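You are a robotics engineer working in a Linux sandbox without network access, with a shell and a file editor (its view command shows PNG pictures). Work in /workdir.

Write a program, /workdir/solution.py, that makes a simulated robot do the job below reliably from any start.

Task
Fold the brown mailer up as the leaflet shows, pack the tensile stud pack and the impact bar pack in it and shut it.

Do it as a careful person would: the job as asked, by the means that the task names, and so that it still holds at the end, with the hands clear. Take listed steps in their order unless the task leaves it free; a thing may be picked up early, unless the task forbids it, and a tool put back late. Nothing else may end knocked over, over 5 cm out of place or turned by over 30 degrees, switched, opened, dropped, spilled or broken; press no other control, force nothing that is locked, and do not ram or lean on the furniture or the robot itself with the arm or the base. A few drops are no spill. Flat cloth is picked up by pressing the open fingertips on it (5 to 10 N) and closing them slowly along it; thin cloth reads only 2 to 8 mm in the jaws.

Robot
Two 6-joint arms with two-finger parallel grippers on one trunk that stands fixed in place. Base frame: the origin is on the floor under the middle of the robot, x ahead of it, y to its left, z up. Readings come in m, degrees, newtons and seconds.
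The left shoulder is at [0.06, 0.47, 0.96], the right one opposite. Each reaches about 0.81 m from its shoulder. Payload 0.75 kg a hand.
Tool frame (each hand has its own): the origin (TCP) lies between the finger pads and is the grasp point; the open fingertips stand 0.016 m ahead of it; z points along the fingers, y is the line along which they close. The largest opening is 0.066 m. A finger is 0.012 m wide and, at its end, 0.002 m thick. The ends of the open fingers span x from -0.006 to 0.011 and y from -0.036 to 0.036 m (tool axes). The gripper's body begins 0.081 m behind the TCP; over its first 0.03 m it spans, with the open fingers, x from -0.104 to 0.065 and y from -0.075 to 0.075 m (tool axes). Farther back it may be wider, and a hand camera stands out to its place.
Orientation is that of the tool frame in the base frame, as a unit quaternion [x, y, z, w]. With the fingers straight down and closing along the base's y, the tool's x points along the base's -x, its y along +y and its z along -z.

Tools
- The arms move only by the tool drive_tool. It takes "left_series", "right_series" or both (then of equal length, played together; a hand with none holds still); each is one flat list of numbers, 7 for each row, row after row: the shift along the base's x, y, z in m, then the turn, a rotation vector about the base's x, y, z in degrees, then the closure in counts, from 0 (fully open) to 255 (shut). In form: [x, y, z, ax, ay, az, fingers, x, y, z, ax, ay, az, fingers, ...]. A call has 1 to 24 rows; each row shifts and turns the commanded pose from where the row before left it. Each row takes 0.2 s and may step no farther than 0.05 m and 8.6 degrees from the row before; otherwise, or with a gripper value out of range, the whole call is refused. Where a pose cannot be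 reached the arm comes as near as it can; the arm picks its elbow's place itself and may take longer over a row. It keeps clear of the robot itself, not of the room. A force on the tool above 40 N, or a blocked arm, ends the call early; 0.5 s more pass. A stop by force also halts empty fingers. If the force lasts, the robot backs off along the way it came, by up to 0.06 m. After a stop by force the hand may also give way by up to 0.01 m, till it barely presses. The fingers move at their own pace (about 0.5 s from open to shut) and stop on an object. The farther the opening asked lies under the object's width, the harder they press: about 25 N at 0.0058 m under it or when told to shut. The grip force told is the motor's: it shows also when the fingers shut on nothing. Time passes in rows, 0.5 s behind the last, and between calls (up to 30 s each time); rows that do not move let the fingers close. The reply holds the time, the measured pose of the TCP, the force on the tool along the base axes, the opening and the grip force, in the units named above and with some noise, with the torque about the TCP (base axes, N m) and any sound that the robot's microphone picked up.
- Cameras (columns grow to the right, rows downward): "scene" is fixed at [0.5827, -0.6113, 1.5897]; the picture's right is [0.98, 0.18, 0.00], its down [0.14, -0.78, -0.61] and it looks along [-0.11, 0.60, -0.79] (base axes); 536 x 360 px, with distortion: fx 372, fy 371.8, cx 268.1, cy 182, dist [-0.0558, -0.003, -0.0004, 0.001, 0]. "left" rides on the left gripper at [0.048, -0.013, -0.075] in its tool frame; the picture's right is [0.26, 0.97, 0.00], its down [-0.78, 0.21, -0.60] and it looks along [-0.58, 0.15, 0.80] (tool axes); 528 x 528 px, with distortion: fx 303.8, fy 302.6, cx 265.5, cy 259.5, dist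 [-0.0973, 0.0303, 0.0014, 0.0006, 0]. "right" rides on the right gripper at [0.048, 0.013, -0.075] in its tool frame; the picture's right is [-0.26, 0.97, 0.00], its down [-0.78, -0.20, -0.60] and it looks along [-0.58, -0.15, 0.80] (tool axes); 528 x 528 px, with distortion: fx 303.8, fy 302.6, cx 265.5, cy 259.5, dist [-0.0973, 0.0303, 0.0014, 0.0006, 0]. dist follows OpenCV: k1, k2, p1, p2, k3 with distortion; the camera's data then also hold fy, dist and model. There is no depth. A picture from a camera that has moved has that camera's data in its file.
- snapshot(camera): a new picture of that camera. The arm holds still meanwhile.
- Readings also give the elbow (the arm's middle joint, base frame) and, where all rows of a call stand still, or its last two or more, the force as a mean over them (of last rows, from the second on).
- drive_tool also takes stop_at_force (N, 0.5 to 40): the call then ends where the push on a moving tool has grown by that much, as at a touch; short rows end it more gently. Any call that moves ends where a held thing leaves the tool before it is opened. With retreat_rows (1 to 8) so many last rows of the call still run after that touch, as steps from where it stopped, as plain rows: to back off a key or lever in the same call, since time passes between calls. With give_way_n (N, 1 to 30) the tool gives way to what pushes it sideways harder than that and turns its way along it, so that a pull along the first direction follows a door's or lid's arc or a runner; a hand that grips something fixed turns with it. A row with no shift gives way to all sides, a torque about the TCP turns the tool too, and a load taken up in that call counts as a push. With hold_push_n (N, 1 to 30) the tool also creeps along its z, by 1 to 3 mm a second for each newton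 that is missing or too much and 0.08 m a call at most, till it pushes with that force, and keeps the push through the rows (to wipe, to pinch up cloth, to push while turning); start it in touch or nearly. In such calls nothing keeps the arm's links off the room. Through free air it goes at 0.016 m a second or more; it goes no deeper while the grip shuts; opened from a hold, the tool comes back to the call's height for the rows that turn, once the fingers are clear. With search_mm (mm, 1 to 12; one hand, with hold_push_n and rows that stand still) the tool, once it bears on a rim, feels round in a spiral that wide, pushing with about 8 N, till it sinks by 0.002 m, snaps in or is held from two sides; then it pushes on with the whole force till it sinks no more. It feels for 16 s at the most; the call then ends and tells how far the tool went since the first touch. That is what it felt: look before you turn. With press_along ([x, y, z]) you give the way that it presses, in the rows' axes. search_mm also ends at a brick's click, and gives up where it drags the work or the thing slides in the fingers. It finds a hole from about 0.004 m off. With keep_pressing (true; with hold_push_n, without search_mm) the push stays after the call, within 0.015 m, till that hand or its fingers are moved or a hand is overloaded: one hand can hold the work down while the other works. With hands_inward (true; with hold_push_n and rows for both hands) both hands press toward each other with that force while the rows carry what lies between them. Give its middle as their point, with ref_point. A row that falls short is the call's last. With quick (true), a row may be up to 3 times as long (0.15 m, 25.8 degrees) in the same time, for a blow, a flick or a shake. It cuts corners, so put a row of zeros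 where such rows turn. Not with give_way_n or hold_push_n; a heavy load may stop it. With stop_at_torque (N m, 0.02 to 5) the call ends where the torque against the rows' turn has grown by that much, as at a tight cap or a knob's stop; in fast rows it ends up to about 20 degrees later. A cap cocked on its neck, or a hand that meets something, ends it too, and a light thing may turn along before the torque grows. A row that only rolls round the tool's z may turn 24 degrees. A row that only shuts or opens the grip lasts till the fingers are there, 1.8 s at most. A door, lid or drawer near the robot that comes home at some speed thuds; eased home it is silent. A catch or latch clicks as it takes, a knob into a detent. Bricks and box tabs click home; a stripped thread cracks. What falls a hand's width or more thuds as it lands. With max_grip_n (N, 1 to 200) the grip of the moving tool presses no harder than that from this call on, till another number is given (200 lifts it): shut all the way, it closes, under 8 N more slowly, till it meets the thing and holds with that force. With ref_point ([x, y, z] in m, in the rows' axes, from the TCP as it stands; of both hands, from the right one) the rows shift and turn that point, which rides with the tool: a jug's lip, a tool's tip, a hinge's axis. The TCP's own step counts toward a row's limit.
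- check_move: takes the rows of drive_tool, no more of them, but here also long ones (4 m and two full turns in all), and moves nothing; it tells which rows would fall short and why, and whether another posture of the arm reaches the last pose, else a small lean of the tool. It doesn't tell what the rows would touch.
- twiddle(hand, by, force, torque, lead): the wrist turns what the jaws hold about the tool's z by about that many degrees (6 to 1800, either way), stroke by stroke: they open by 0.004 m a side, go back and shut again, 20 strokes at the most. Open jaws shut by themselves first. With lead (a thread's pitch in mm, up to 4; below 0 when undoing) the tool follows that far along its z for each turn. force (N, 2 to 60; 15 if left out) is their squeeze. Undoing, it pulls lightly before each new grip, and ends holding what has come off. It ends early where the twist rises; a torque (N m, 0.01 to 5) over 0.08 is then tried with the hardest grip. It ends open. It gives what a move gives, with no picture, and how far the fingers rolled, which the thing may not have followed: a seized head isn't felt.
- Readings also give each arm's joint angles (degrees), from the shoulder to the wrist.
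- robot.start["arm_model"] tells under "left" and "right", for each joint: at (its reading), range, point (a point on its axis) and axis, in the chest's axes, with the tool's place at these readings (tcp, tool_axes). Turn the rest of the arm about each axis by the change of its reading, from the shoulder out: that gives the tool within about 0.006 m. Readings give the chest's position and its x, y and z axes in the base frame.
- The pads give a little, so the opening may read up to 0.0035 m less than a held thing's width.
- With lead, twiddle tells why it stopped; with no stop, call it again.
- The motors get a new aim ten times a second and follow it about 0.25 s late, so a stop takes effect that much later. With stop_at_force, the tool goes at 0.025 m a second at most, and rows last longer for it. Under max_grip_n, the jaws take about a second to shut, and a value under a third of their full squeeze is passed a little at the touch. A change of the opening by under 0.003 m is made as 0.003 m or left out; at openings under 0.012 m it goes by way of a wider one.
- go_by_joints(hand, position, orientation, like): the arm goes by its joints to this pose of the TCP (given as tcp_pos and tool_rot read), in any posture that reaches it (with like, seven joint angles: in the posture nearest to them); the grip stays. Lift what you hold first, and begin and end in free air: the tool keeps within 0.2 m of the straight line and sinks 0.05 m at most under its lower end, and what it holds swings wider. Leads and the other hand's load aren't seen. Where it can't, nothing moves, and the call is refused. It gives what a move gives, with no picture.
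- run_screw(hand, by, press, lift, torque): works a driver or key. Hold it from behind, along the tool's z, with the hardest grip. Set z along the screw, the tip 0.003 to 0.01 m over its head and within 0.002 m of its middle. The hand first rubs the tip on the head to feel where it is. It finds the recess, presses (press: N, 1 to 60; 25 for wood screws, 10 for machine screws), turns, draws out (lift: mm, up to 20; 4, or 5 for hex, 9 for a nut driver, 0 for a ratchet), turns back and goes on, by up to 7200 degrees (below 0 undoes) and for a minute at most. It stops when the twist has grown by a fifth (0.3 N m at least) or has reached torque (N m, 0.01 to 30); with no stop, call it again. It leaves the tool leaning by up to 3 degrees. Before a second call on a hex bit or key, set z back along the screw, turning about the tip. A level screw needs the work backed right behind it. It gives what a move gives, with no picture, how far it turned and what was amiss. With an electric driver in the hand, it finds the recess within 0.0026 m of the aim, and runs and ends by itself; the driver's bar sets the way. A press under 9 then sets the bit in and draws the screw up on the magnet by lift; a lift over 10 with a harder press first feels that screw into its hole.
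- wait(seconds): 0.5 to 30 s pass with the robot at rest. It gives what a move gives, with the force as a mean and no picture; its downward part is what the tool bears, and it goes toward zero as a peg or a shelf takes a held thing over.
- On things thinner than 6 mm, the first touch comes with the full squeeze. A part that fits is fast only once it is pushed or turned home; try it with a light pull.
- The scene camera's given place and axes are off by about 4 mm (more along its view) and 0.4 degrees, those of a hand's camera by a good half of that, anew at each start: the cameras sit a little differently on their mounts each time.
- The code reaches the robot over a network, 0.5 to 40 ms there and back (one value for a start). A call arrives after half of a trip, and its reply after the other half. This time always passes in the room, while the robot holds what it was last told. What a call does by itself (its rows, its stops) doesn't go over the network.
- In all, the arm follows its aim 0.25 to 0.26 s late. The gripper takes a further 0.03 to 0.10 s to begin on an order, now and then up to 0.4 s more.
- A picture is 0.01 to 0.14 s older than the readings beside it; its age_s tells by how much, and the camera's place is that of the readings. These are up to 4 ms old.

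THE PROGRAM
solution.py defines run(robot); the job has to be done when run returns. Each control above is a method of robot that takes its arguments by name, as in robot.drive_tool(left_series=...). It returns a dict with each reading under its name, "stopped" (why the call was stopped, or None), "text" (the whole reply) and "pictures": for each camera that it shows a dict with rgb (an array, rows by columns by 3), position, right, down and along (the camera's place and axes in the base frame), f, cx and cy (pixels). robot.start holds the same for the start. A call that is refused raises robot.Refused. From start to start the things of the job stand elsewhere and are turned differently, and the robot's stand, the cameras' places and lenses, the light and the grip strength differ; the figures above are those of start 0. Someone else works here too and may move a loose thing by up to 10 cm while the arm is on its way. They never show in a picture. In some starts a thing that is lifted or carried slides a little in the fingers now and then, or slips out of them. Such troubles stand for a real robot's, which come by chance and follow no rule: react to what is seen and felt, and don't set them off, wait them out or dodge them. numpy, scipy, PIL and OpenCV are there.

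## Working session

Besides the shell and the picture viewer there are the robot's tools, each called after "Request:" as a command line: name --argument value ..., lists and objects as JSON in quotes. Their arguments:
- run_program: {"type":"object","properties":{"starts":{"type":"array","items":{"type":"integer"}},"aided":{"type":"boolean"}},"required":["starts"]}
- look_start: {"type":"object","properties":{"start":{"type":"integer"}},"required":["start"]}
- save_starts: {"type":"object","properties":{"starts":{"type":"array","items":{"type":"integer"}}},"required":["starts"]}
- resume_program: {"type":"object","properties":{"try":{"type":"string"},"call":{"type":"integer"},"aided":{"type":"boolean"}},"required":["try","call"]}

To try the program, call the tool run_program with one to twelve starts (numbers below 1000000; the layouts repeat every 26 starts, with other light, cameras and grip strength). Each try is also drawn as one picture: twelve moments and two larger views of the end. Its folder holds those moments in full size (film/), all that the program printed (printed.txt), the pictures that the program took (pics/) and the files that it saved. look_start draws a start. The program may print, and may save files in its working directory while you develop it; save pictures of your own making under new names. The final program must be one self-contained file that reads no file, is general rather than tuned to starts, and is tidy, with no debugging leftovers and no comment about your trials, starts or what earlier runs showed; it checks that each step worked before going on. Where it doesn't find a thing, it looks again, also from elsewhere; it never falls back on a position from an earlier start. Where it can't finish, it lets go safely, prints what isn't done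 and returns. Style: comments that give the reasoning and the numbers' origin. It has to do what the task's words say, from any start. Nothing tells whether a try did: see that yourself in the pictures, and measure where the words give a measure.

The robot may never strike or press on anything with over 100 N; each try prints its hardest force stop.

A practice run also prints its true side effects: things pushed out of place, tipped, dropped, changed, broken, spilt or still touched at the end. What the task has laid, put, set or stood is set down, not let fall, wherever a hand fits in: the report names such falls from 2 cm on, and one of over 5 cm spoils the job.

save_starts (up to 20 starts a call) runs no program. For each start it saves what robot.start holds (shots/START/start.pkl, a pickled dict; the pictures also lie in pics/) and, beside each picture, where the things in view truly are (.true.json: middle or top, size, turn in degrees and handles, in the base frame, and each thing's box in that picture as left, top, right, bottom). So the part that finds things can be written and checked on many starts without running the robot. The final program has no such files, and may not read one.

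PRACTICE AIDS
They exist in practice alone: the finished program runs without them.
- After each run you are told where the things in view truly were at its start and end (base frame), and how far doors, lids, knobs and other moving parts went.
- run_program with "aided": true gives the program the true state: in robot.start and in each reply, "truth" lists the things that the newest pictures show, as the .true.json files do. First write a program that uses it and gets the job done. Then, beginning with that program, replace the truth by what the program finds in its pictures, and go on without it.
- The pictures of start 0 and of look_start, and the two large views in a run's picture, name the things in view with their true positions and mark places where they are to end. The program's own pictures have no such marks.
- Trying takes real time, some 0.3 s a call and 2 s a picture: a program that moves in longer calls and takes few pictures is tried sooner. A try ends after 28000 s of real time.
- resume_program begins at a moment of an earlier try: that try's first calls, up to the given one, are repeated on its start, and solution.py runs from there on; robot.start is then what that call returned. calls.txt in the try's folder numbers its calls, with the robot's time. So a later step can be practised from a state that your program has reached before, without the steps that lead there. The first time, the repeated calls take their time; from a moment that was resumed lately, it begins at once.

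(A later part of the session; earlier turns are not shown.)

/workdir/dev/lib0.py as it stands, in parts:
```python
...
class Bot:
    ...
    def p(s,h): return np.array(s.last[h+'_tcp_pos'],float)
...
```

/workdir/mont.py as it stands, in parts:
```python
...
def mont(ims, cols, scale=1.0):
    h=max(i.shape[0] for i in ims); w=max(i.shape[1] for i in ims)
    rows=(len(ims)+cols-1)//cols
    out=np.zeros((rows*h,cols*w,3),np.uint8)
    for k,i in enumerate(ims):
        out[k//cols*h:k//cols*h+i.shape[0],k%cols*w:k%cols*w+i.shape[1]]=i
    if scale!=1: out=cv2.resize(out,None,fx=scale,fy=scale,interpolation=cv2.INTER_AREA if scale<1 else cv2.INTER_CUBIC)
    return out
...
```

View /workdir/view/a.png

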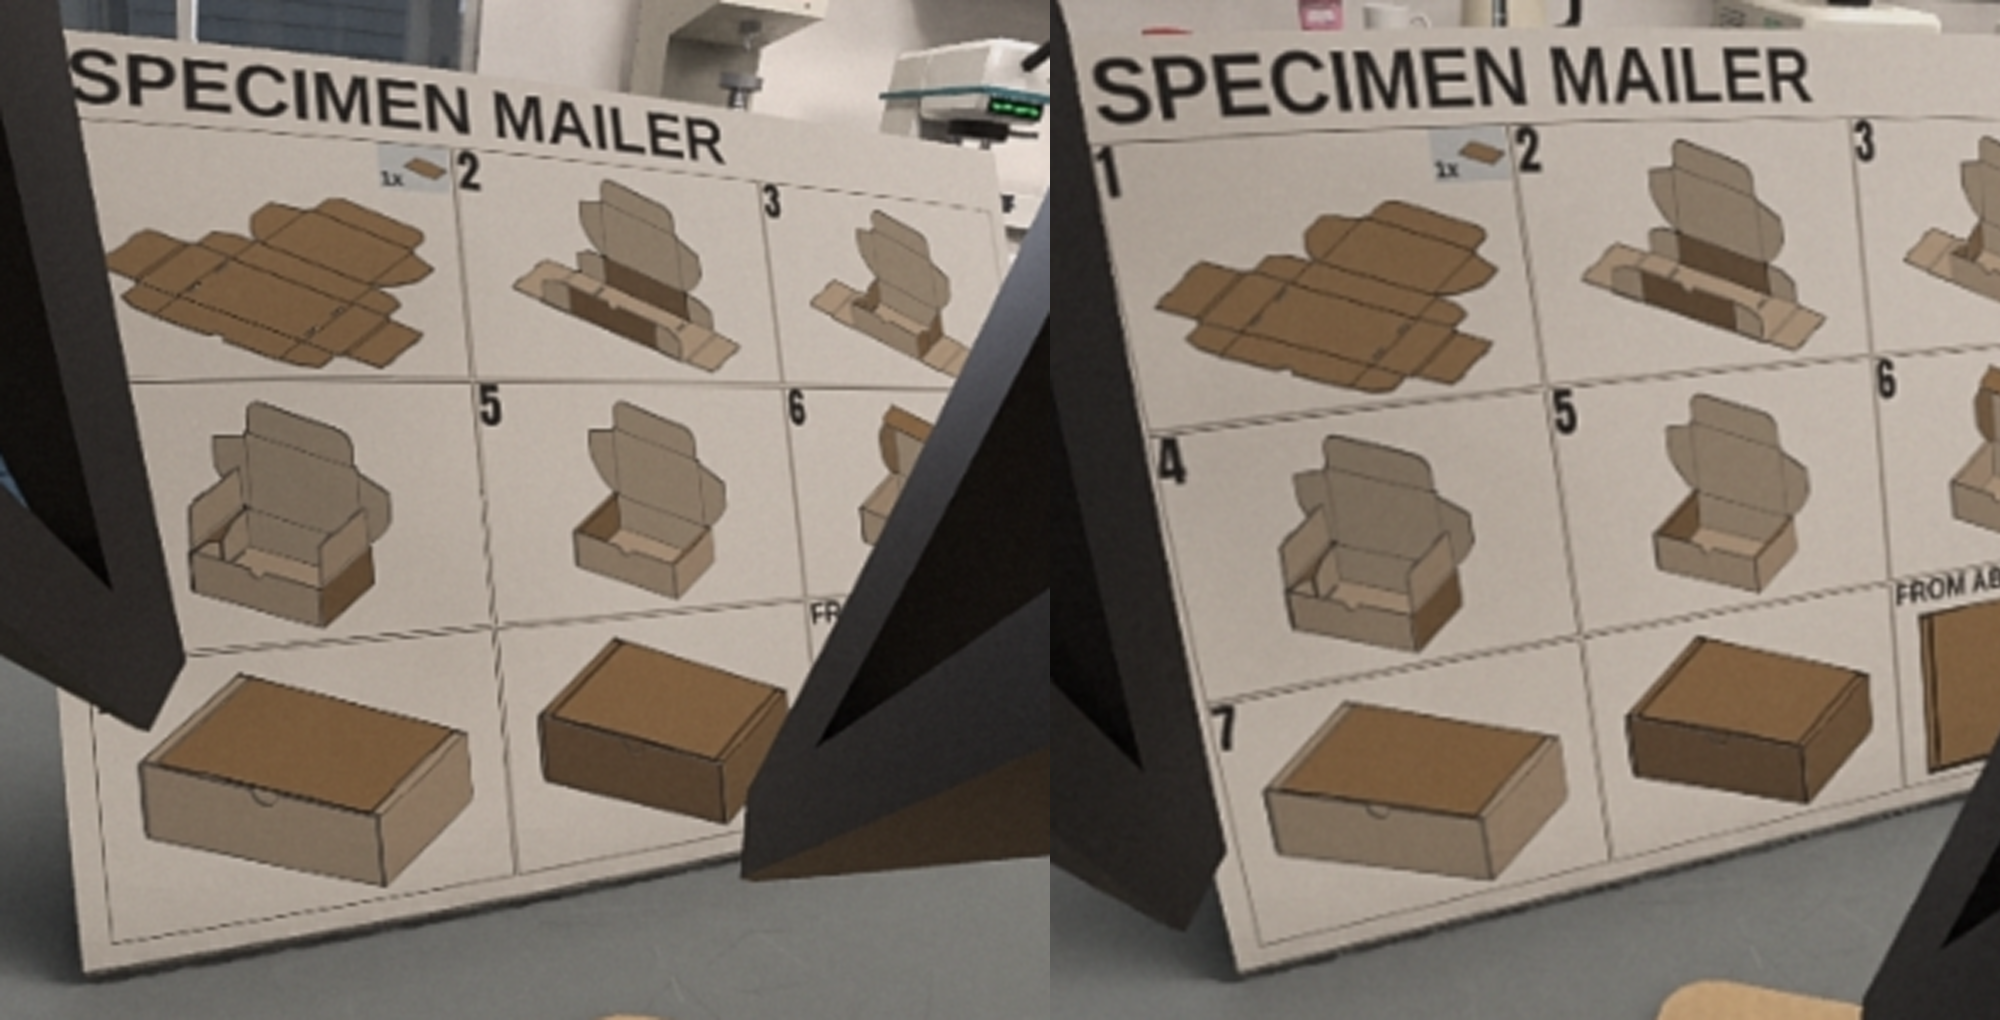

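View /workdir/view/b.png

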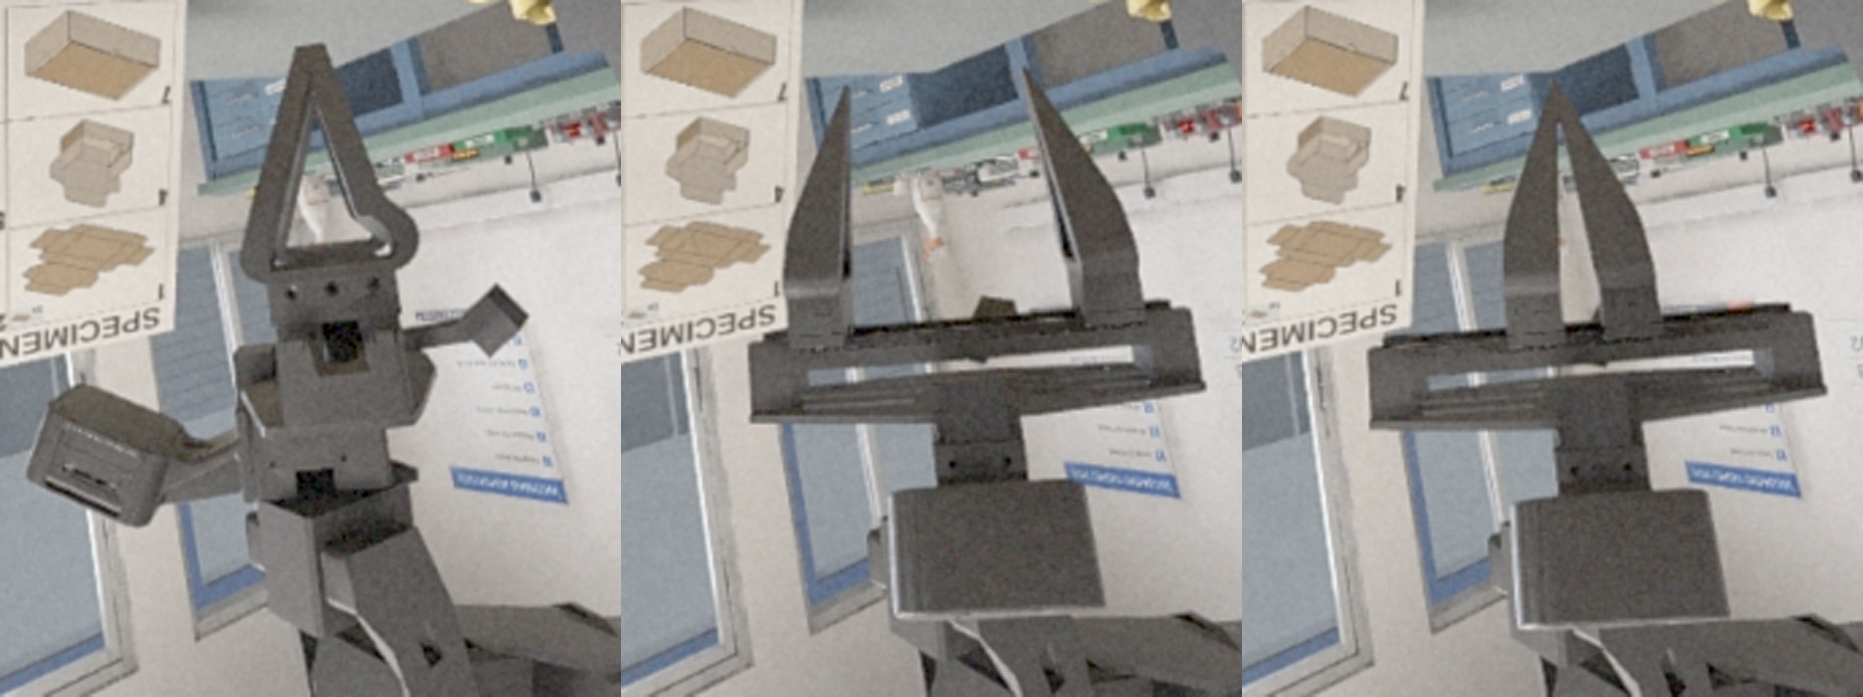

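```bash
cd /workdir; python3 - <<'E'
import json, numpy as np, collections
np.set_printoptions(precision=2, suppress=True)
acc=collections.defaultdict(list)
for i in range(26):
    T={}
    for j in (i,i+26):
      if j>=40: continue
      for c in ['scene','left','right']:
        for t in json.load(open(f'shots/{j}/pics/000_{c}.true.json'))['things']: T[t['name']]=t
    m=T['brown mailer']; c=np.array(m['centre'])
    # yaw refined from far parts on the axes
    angs=[];w=[]
    for n,a0 in [('lid',90),('left inner wall',180),('right inner wall',0),('left wall top',180),('right wall top',0),('front wall',-90),('back wall',90),('right outer wall',0),('left outer wall',180)]:
        t=T.get('brown mailer '+n)
        if t:
            d=np.array(t['centre'])-c; angs.append((np.degrees(np.arctan2(d[1],d[0]))-a0-m['yaw']+180)%360-180); w.append(d@d)
    yaw=np.radians(m['yaw']+np.average(angs,weights=w))
    R=np.array([[np.cos(yaw),-np.sin(yaw),0],[np.sin(yaw),np.cos(yaw),0],[0,0,1]])
    for n,t in T.items():
        if n.startswith('brown mailer '):
            for k in ('centre','pivot','top'):
                if k in t: acc[n[13:],k].append(R.T@(np.array(t[k])-c)*1000)
            for h in t.get('handles',[]): acc[n[13:],'handle'].append(R.T@(np.array(h)-c)*1000)
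for k in sorted(acc): print(k,len(acc[k]),np.mean(acc[k],0),np.std(acc[k],0))
E
cat > dev/util.py <<'E'
import cv2, numpy as np, json
def load(path):
    c=json.load(open(path.replace('.png','.json')))
    for k in ('position','right','down','along','dist'): c[k]=np.array(c[k],float)
    c['rgb']=cv2.imread(path)[:,:,::-1].copy(); return c
def proj(c,P):
    Q=(P-c['position'])@np.array([c['right'],c['down'],c['along']]).T
    x=Q[...,0]/Q[...,2]; y=Q[...,1]/Q[...,2]; r=x*x+y*y; k1,k2,p1,p2,k3=c['dist']
    s=1+k1*r+k2*r*r+k3*r**3
    return np.stack([c['f']*(x*s+2*p1*x*y+p2*(r+2*x*x))+c['cx'],c['fy']*(y*s+p1*(r+2*y*y)+2*p2*x*y)+c['cy']],-1)
E
python3 - <<'E'
import sys; sys.path.insert(0,'/workdir/dev')
from util import *
yaw=np.radians(-66.2); R=np.array([[np.cos(yaw),-np.sin(yaw),0],[np.sin(yaw),np.cos(yaw),0],[0,0,1]])
c=load('/workdir/runs/003_start0/pics/019_left.png')
xs=np.arange(-260,260,0.4); ys=np.arange(320,-150,-0.4)
X,Y=np.meshgrid(xs,ys); P=np.stack([X,Y,0*X],-1)/1000@R.T+[0.348,0.115,0.743]
uv=proj(c,P).astype(np.float32)
im=cv2.remap(c['rgb'][:,:,::-1],uv[...,0],uv[...,1],cv2.INTER_CUBIC)
for x in (-98,98,-157.6,157.6): cv2.line(im,(int((x+260)/.4),0),(int((x+260)/.4),2000),(255,0,0),1)
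for y in (-61.5,61.5,120.5): cv2.line(im,(0,int((320-y)/.4)),(2000,int((320-y)/.4)),(255,0,0),1)
cv2.imwrite('/workdir/view/a.png',im)
E
```

```text
('back wall', 'centre') 26 [-0.1  91.22  0.  ] [0.32 0.4  0.  ]
('back wall', 'pivot') 26 [-0.01 61.52  0.  ] [0.36 0.34 0.  ]
('front wall', 'centre') 25 [ -0.01 -90.73   0.  ] [0.48 0.41 0.  ]
('front wall', 'pivot') 25 [ -0.06 -61.5    0.  ] [0.39 0.39 0.  ]
('inside', 'top') 26 [-0.04  4.02  2.  ] [0.4 0.4 0. ]
('left back ear', 'centre') 26 [-122.36   89.77    0.  ] [0.36 0.42 0.  ]
('left back ear', 'handle') 26 [-144.5    85.89    0.  ] [0.37 0.4  0.  ]
('left back ear', 'pivot') 26 [-94.86  91.83   0.  ] [0.36 0.37 0.  ]
('left front ear', 'centre') 21 [-122.42  -89.72    0.  ] [0.37 0.37 0.  ]
('left front ear', 'handle') 21 [-144.48  -85.71    0.  ] [0.36 0.39 0.  ]
('left front ear', 'pivot') 21 [-94.99 -91.8    0.  ] [0.42 0.45 0.  ]
('left inner wall', 'centre') 17 [-193.18   -0.02    0.  ] [0.38 0.4  0.  ]
('left inner wall', 'handle') 17 [-214.35   -0.03    0.  ] [0.43 0.34 0.  ]
('left inner wall', 'pivot') 17 [-164.18   -0.12    0.  ] [0.22 0.47 0.  ]
('left lid wing', 'centre') 20 [-108.81  181.88    0.  ] [0.46 0.37 0.  ]
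('left lid wing', 'handle') 20 [-128.96  195.21    0.  ] [0.44 0.35 0.  ]
('left lid wing', 'pivot') 20 [-87.04 178.72   0.  ] [0.41 0.36 0.  ]
('left outer wall', 'centre') 25 [-128.03    0.1     0.  ] [0.34 0.38 0.  ]
('left outer wall', 'pivot') 25 [-98.28  -0.03   0.  ] [0.37 0.29 0.  ]
('left wall top', 'centre') 24 [-160.85    0.04    0.  ] [0.38 0.38 0.  ]
('left wall top', 'pivot') 24 [-157.36   -0.02    0.  ] [0.37 0.44 0.  ]
('lid', 'centre') 24 [ -0.   180.53   0.  ] [0.34 0.37 0.  ]
('lid', 'pivot') 24 [  0.06 120.58   0.  ] [0.36 0.37 0.  ]
('right back ear', 'centre') 25 [122.23  89.82   0.  ] [0.46 0.37 0.  ]
('right back ear', 'handle') 25 [144.33  85.84   0.  ] [0.38 0.42 0.  ]
('right back ear', 'pivot') 25 [94.91 91.75  0.  ] [0.4  0.37 0.  ]
('right front ear', 'centre') 21 [122.23 -89.76   0.  ] [0.4  0.43 0.  ]
('right front ear', 'handle') 21 [144.34 -85.78   0.  ] [0.38 0.42 0.  ]
('right front ear', 'pivot') 21 [ 94.91 -91.74   0.  ] [0.37 0.37 0.  ]
('right inner wall', 'centre') 13 [193.04   0.03   0.  ] [0.33 0.38 0.  ]
('right inner wall', 'handle') 13 [214.37  -0.13   0.  ] [0.41 0.38 0.  ]
('right inner wall', 'pivot') 13 [164.11  -0.11   0.  ] [0.41 0.31 0.  ]
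('right lid wing', 'centre') 14 [108.73 181.75   0.  ] [0.51 0.36 0.  ]
('right lid wing', 'handle') 14 [129.08 194.94   0.  ] [0.5  0.45 0.  ]
('right lid wing', 'pivot') 14 [ 86.92 178.78   0.  ] [0.37 0.43 0.  ]
('right outer wall', 'centre') 25 [128.02   0.08   0.  ] [0.34 0.41 0.  ]
('right outer wall', 'pivot') 25 [98.26  0.02  0.  ] [0.41 0.4  0.  ]
('right wall top', 'centre') 20 [160.76  -0.05   0.  ] [0.34 0.39 0.  ]
('right wall top', 'pivot') 20 [157.33   0.07   0.  ] [0.39 0.42 0.  ]
('tuck flap', 'centre') 10 [ -0.08 266.34   0.  ] [0.37 0.33 0.  ]
('tuck flap', 'handle') 10 [  0.17 284.19   0.  ] [0.46 0.26 0.  ]
('tuck flap', 'pivot') 10 [  0.11 240.14   0.  ] [0.39 0.37 0.  ]
```

View /workdir/view/a.png

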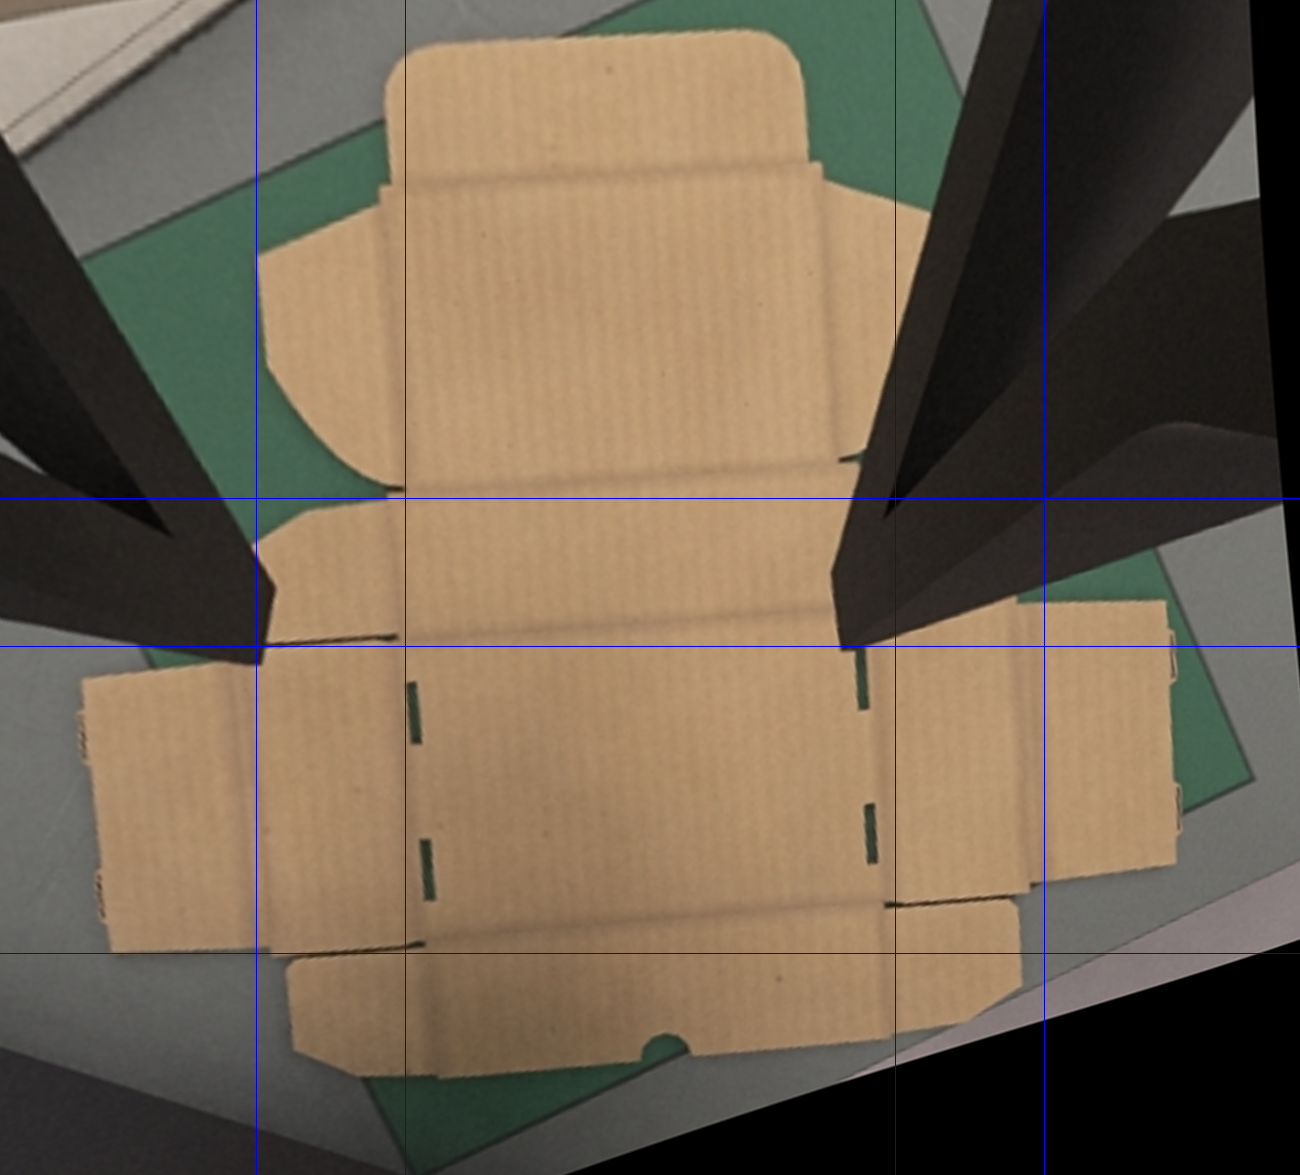

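```bash
cd /workdir; cat > dev/outline.py <<'E'
import sys; sys.path.insert(0,'/workdir/dev')
from util import *
from scipy.optimize import least_squares
from scipy.spatial.transform import Rotation as Rot
from scipy.ndimage import map_coordinates, gaussian_filter
yaw=np.radians(-66.2); R=np.array([[np.cos(yaw),-np.sin(yaw),0],[np.sin(yaw),np.cos(yaw),0],[0,0,1]]); C=np.array([0.348,0.115,0.7415])
def W(p): p=np.asarray(p,float); return np.concatenate([p,0*p[...,:1]+1.5],-1)/1000@R.T+C
def pert(c,x):
    d=dict(c); Q=Rot.from_rotvec(x[3:]).as_matrix(); d['position']=c['position']+x[:3]
    for k in('right','down','along'): d[k]=Q@c[k]
    return d
c0=load('/workdir/runs/003_start0/pics/019_left.png')
pr=np.array([(428,946),(885,904),(398,637),(404,489),(840,461),(380,188),(821,164),(438,1078),(891,1039),(272,955),(1029,892)],float)
pm=np.array([(-94.9,-61.5),(94.9,-61.5),(-94.9,61.5),(-87,120.6),(87,120.6),(-88,240),(88,240),(-95,-120),(95,-120),(-157.4,-60.5),(157.4,-60.5)])
uv=proj(c0,W(np.c_[pr[:,0]*.4-260,320-pr[:,1]*.4]))
x=least_squares(lambda x:(proj(pert(c0,x),W(pm))-uv).ravel(),np.zeros(6)).x
print(x[:3]*1000,np.degrees(x[3:]))
creases=[((-80,-61.5),(80,-61.5)),((-80,61.5),(70,61.5)),((-80,120.6),(75,120.6)),((-70,240.1),(70,240.1)),((-87,135),(-87,225)),((87,135),(87,225)),((-94.9,-110),(-94.9,-70)),((94.9,-110),(94.9,-70)),((-94.9,70),(-94.9,110)),((160.75,-50),(160.75,45)),((-160.75,-50),(-160.75,45))]
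def refine(c0,x):
  g=gaussian_filter(np.log(c0['rgb'].astype(float).sum(2)+1),0.5)
  for it in range(4):
    c=pert(c0,x); obs=[]
    for a,b in creases:
        a=np.array(a,float);b=np.array(b,float); t=(b-a)/np.linalg.norm(b-a); n=np.array([-t[1],t[0]]); L=np.linalg.norm(b-a); k=int(L/30)+1
        for j in range(k):
            s=np.linspace(j*L/k,(j+1)*L/k,30); o=np.arange(-10,10.01,0.25)
            u=proj(c,W(a+s[:,None,None]*t+o[None,:,None]*n))
            if u.min()<2 or u.max()>525: continue
            pr=map_coordinates(g,[u[...,1],u[...,0]],order=1)
            if pr.min()<np.log(200): continue
            pr=pr.mean(0); pr=np.linspace(pr[:6].mean(),pr[-6:].mean(),len(o))-pr; w=np.clip(pr-0.3*pr.max(),0,None)
            m=a+s.mean()*t+(w@o/w.sum())*n
            obs.append((proj(c,W(m)),a,n))
    def res(x):
        c=pert(c0,x); out=[]
        for u,a,n in obs:
            t=np.array([n[1],-n[0]])
            K=np.array([[c['f'],0,c['cx']],[0,c['fy'],c['cy']],[0,0,1]]); q=cv2.undistortPoints(u.reshape(1,1,2),K,c['dist']).ravel()
            d=q[0]*c['right']+q[1]*c['down']+c['along']; P=c['position']+d*(C[2]+.0015-c['position'][2])/d[2]
            out.append((((P-C)@R)[:2]*1000-a)@n)
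        return np.array(out)
    x=least_squares(res,x,loss='soft_l1',f_scale=0.5).x
  print(x[:3]*1000,np.degrees(x[3:]),res(x).std(),len(obs)); return x
x=refine(c0,x)
def rect(c,xs,ys):
    X,Y=np.meshgrid(xs,ys); uv=proj(c,W(np.stack([X,Y],-1))).astype(np.float32)
    return cv2.remap(c['rgb'][:,:,::-1],uv[...,0],uv[...,1],cv2.INTER_CUBIC)
c1=load('/workdir/runs/003_start0/pics/021_left.png'); x1=refine(c1,x)
c2=load('/workdir/runs/003_start0/pics/026_left.png'); x2=refine(c2,x)
c3=load('/workdir/runs/003_start0/pics/024_left.png'); x3=refine(c3,x)
s=0.3
def grid(im,x0,y1):
    for x in range(-240,250,20):
        u=int(round((x-x0)/s)); im[::6,u:u+1]=(255,0,0) if u>=0 else im[::6,u:u+1]
        if 0<=u<im.shape[1]: cv2.putText(im,str(x),(u,12),0,0.4,(255,255,255),1)
    for y in range(-140,320,20):
        u=int(round((y1-y)/s))
        if 0<=u<im.shape[0]: im[u,::6]=(255,0,0); cv2.putText(im,str(y),(0,u),0,0.4,(255,255,255),1)
    return im
ys=np.arange(305,-130,-s)
a=grid(rect(pert(c1,x1),np.arange(-240,20,s),ys),-240,305)
b=grid(rect(pert(c0,x),np.arange(-20,240,s),ys),-20,305)
cv2.imwrite('/workdir/view/a.png',np.hstack([a,b]))
E
python3 dev/outline.py
```

```text
[4.33510927 9.27570246 4.86725069] [-3.09016504  1.67500582 -4.06834219]
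[ 4.15896351 12.69624764  6.6630648 ] [-3.65731045  1.73879214 -4.03797244] 0.24696422393132392 45
[5.7353902  9.67929321 7.85707608] [-3.45272437  2.13356397 -3.44548687] 0.2491792904140179 40
[ 5.90867195 11.25969693  6.26198605] [-4.283327    1.91261294 -3.52527214] 0.3291116984480983 25
[6.49696715 6.82570945 7.47648865] [-3.06910953  2.18019973 -2.83411164] 0.26898997092720306 36
```

View /workdir/view/a.png

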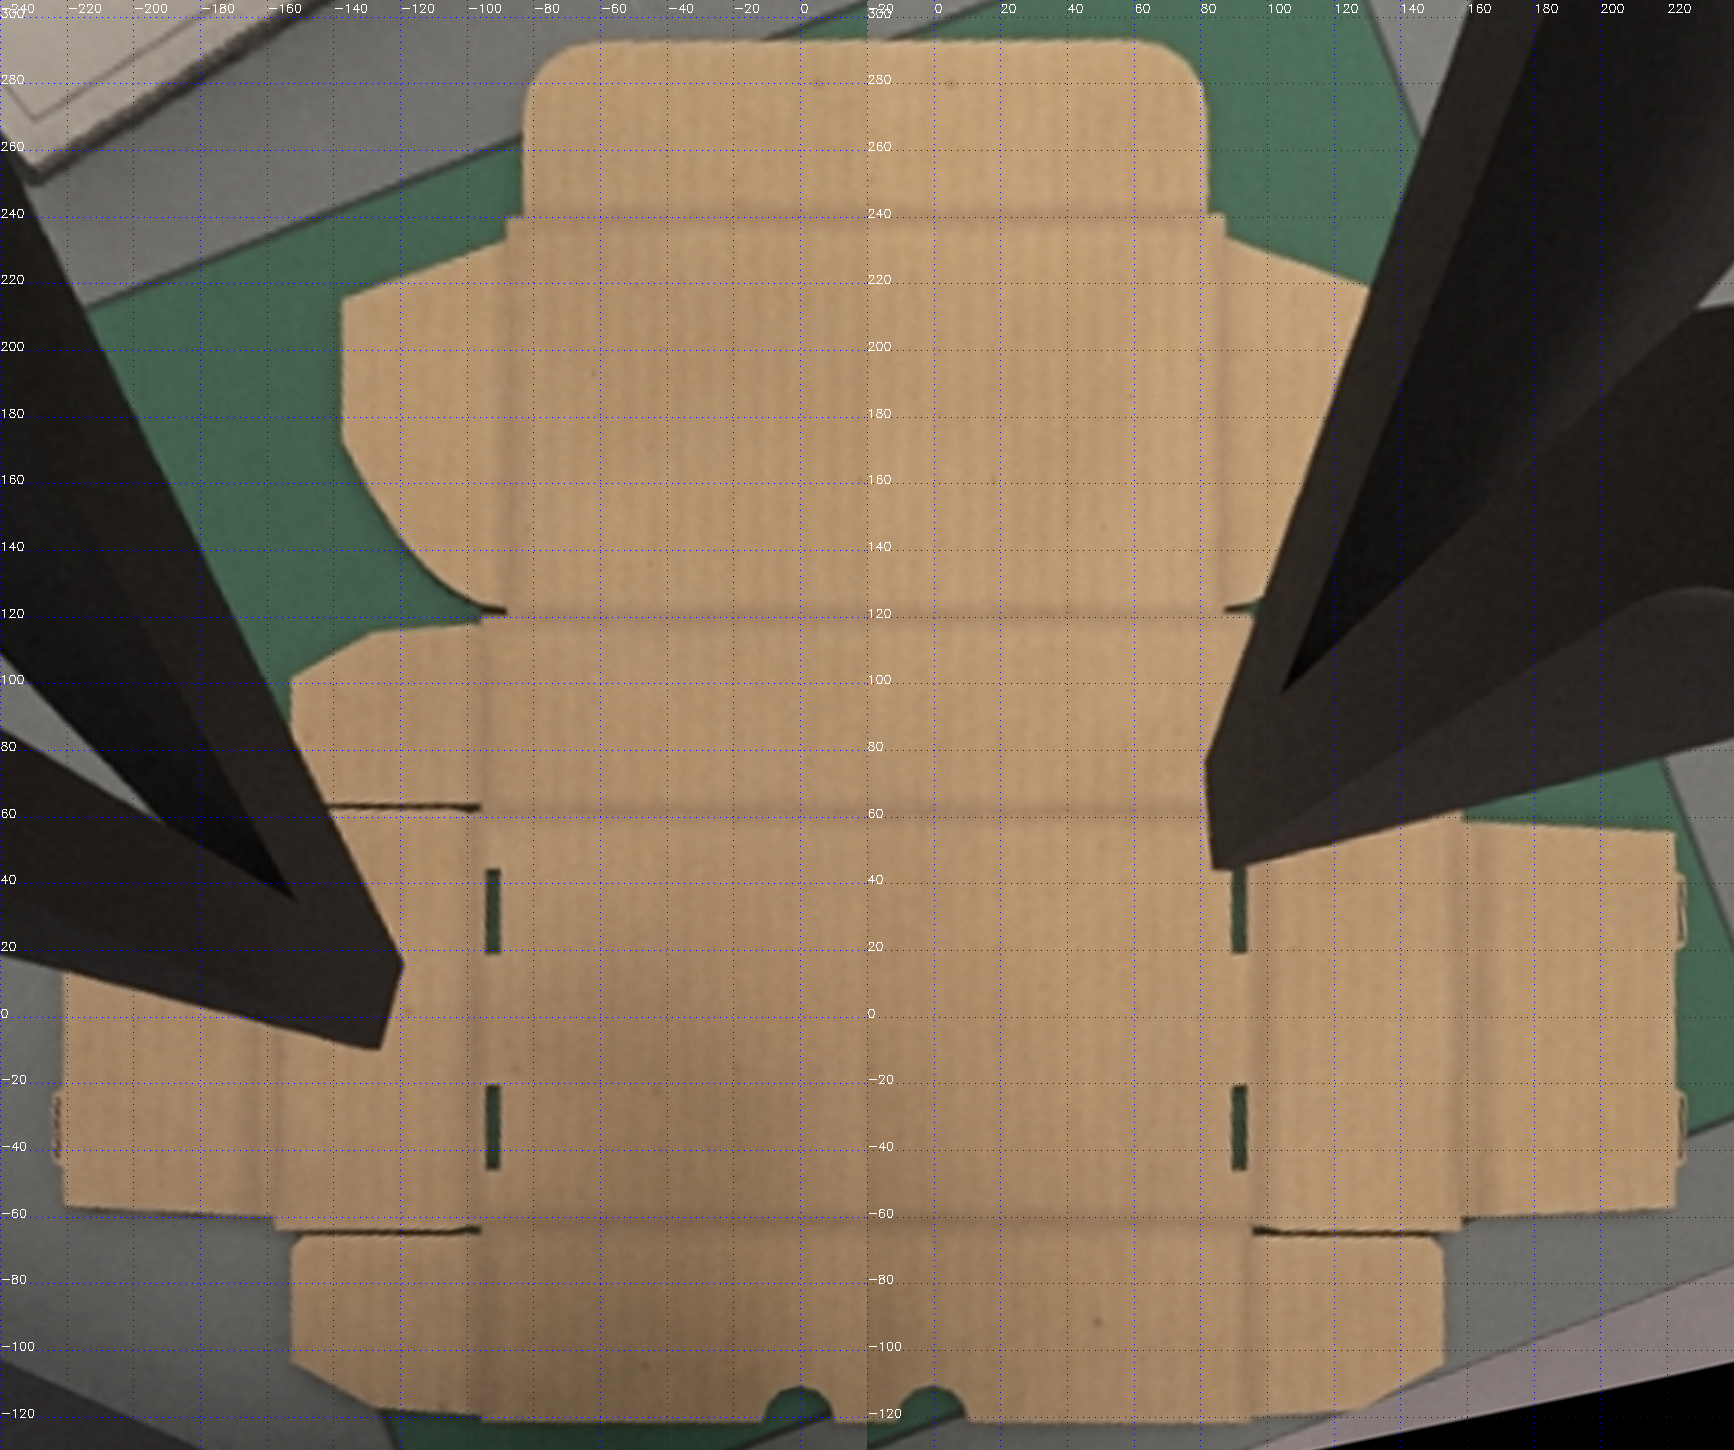

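```bash
cd /workdir; cat > dev/maps.py <<'E'
import sys; sys.path.insert(0,'/workdir/dev'); sys.path.insert(0,'/workdir')
from util import *; from mont import mont
ims=[]; s=0.003
for i in range(26):
    c=load(f'shots/{i}/pics/000_scene.png')
    ys=np.arange(0.62,-0.5,-s); xs=np.arange(0.95,0.0,-s)
    Y,X=np.meshgrid(ys,xs); uv=proj(c,np.stack([X,Y,0*X+0.74],-1)).astype(np.float32)
    im=cv2.remap(c['rgb'][:,:,::-1],uv[...,0],uv[...,1],cv2.INTER_CUBIC)
    im=np.clip(im*(120/im.mean()),0,255).astype(np.uint8)
    P=lambda x,y:(int((0.62-y)/s),int((0.95-x)/s))
    for y in(.47,-.47): cv2.circle(im,P(.06,y),int(.6/s),(0,0,255),1); cv2.circle(im,P(.06,y),4,(0,0,255),-1)
    cv2.putText(im,str(i),(3,16),0,.6,(0,255,255),2); ims.append(im)
cv2.imwrite('view/a.png',mont(ims[:25],5))
E
python3 dev/maps.py
```

```text
(no output)
```

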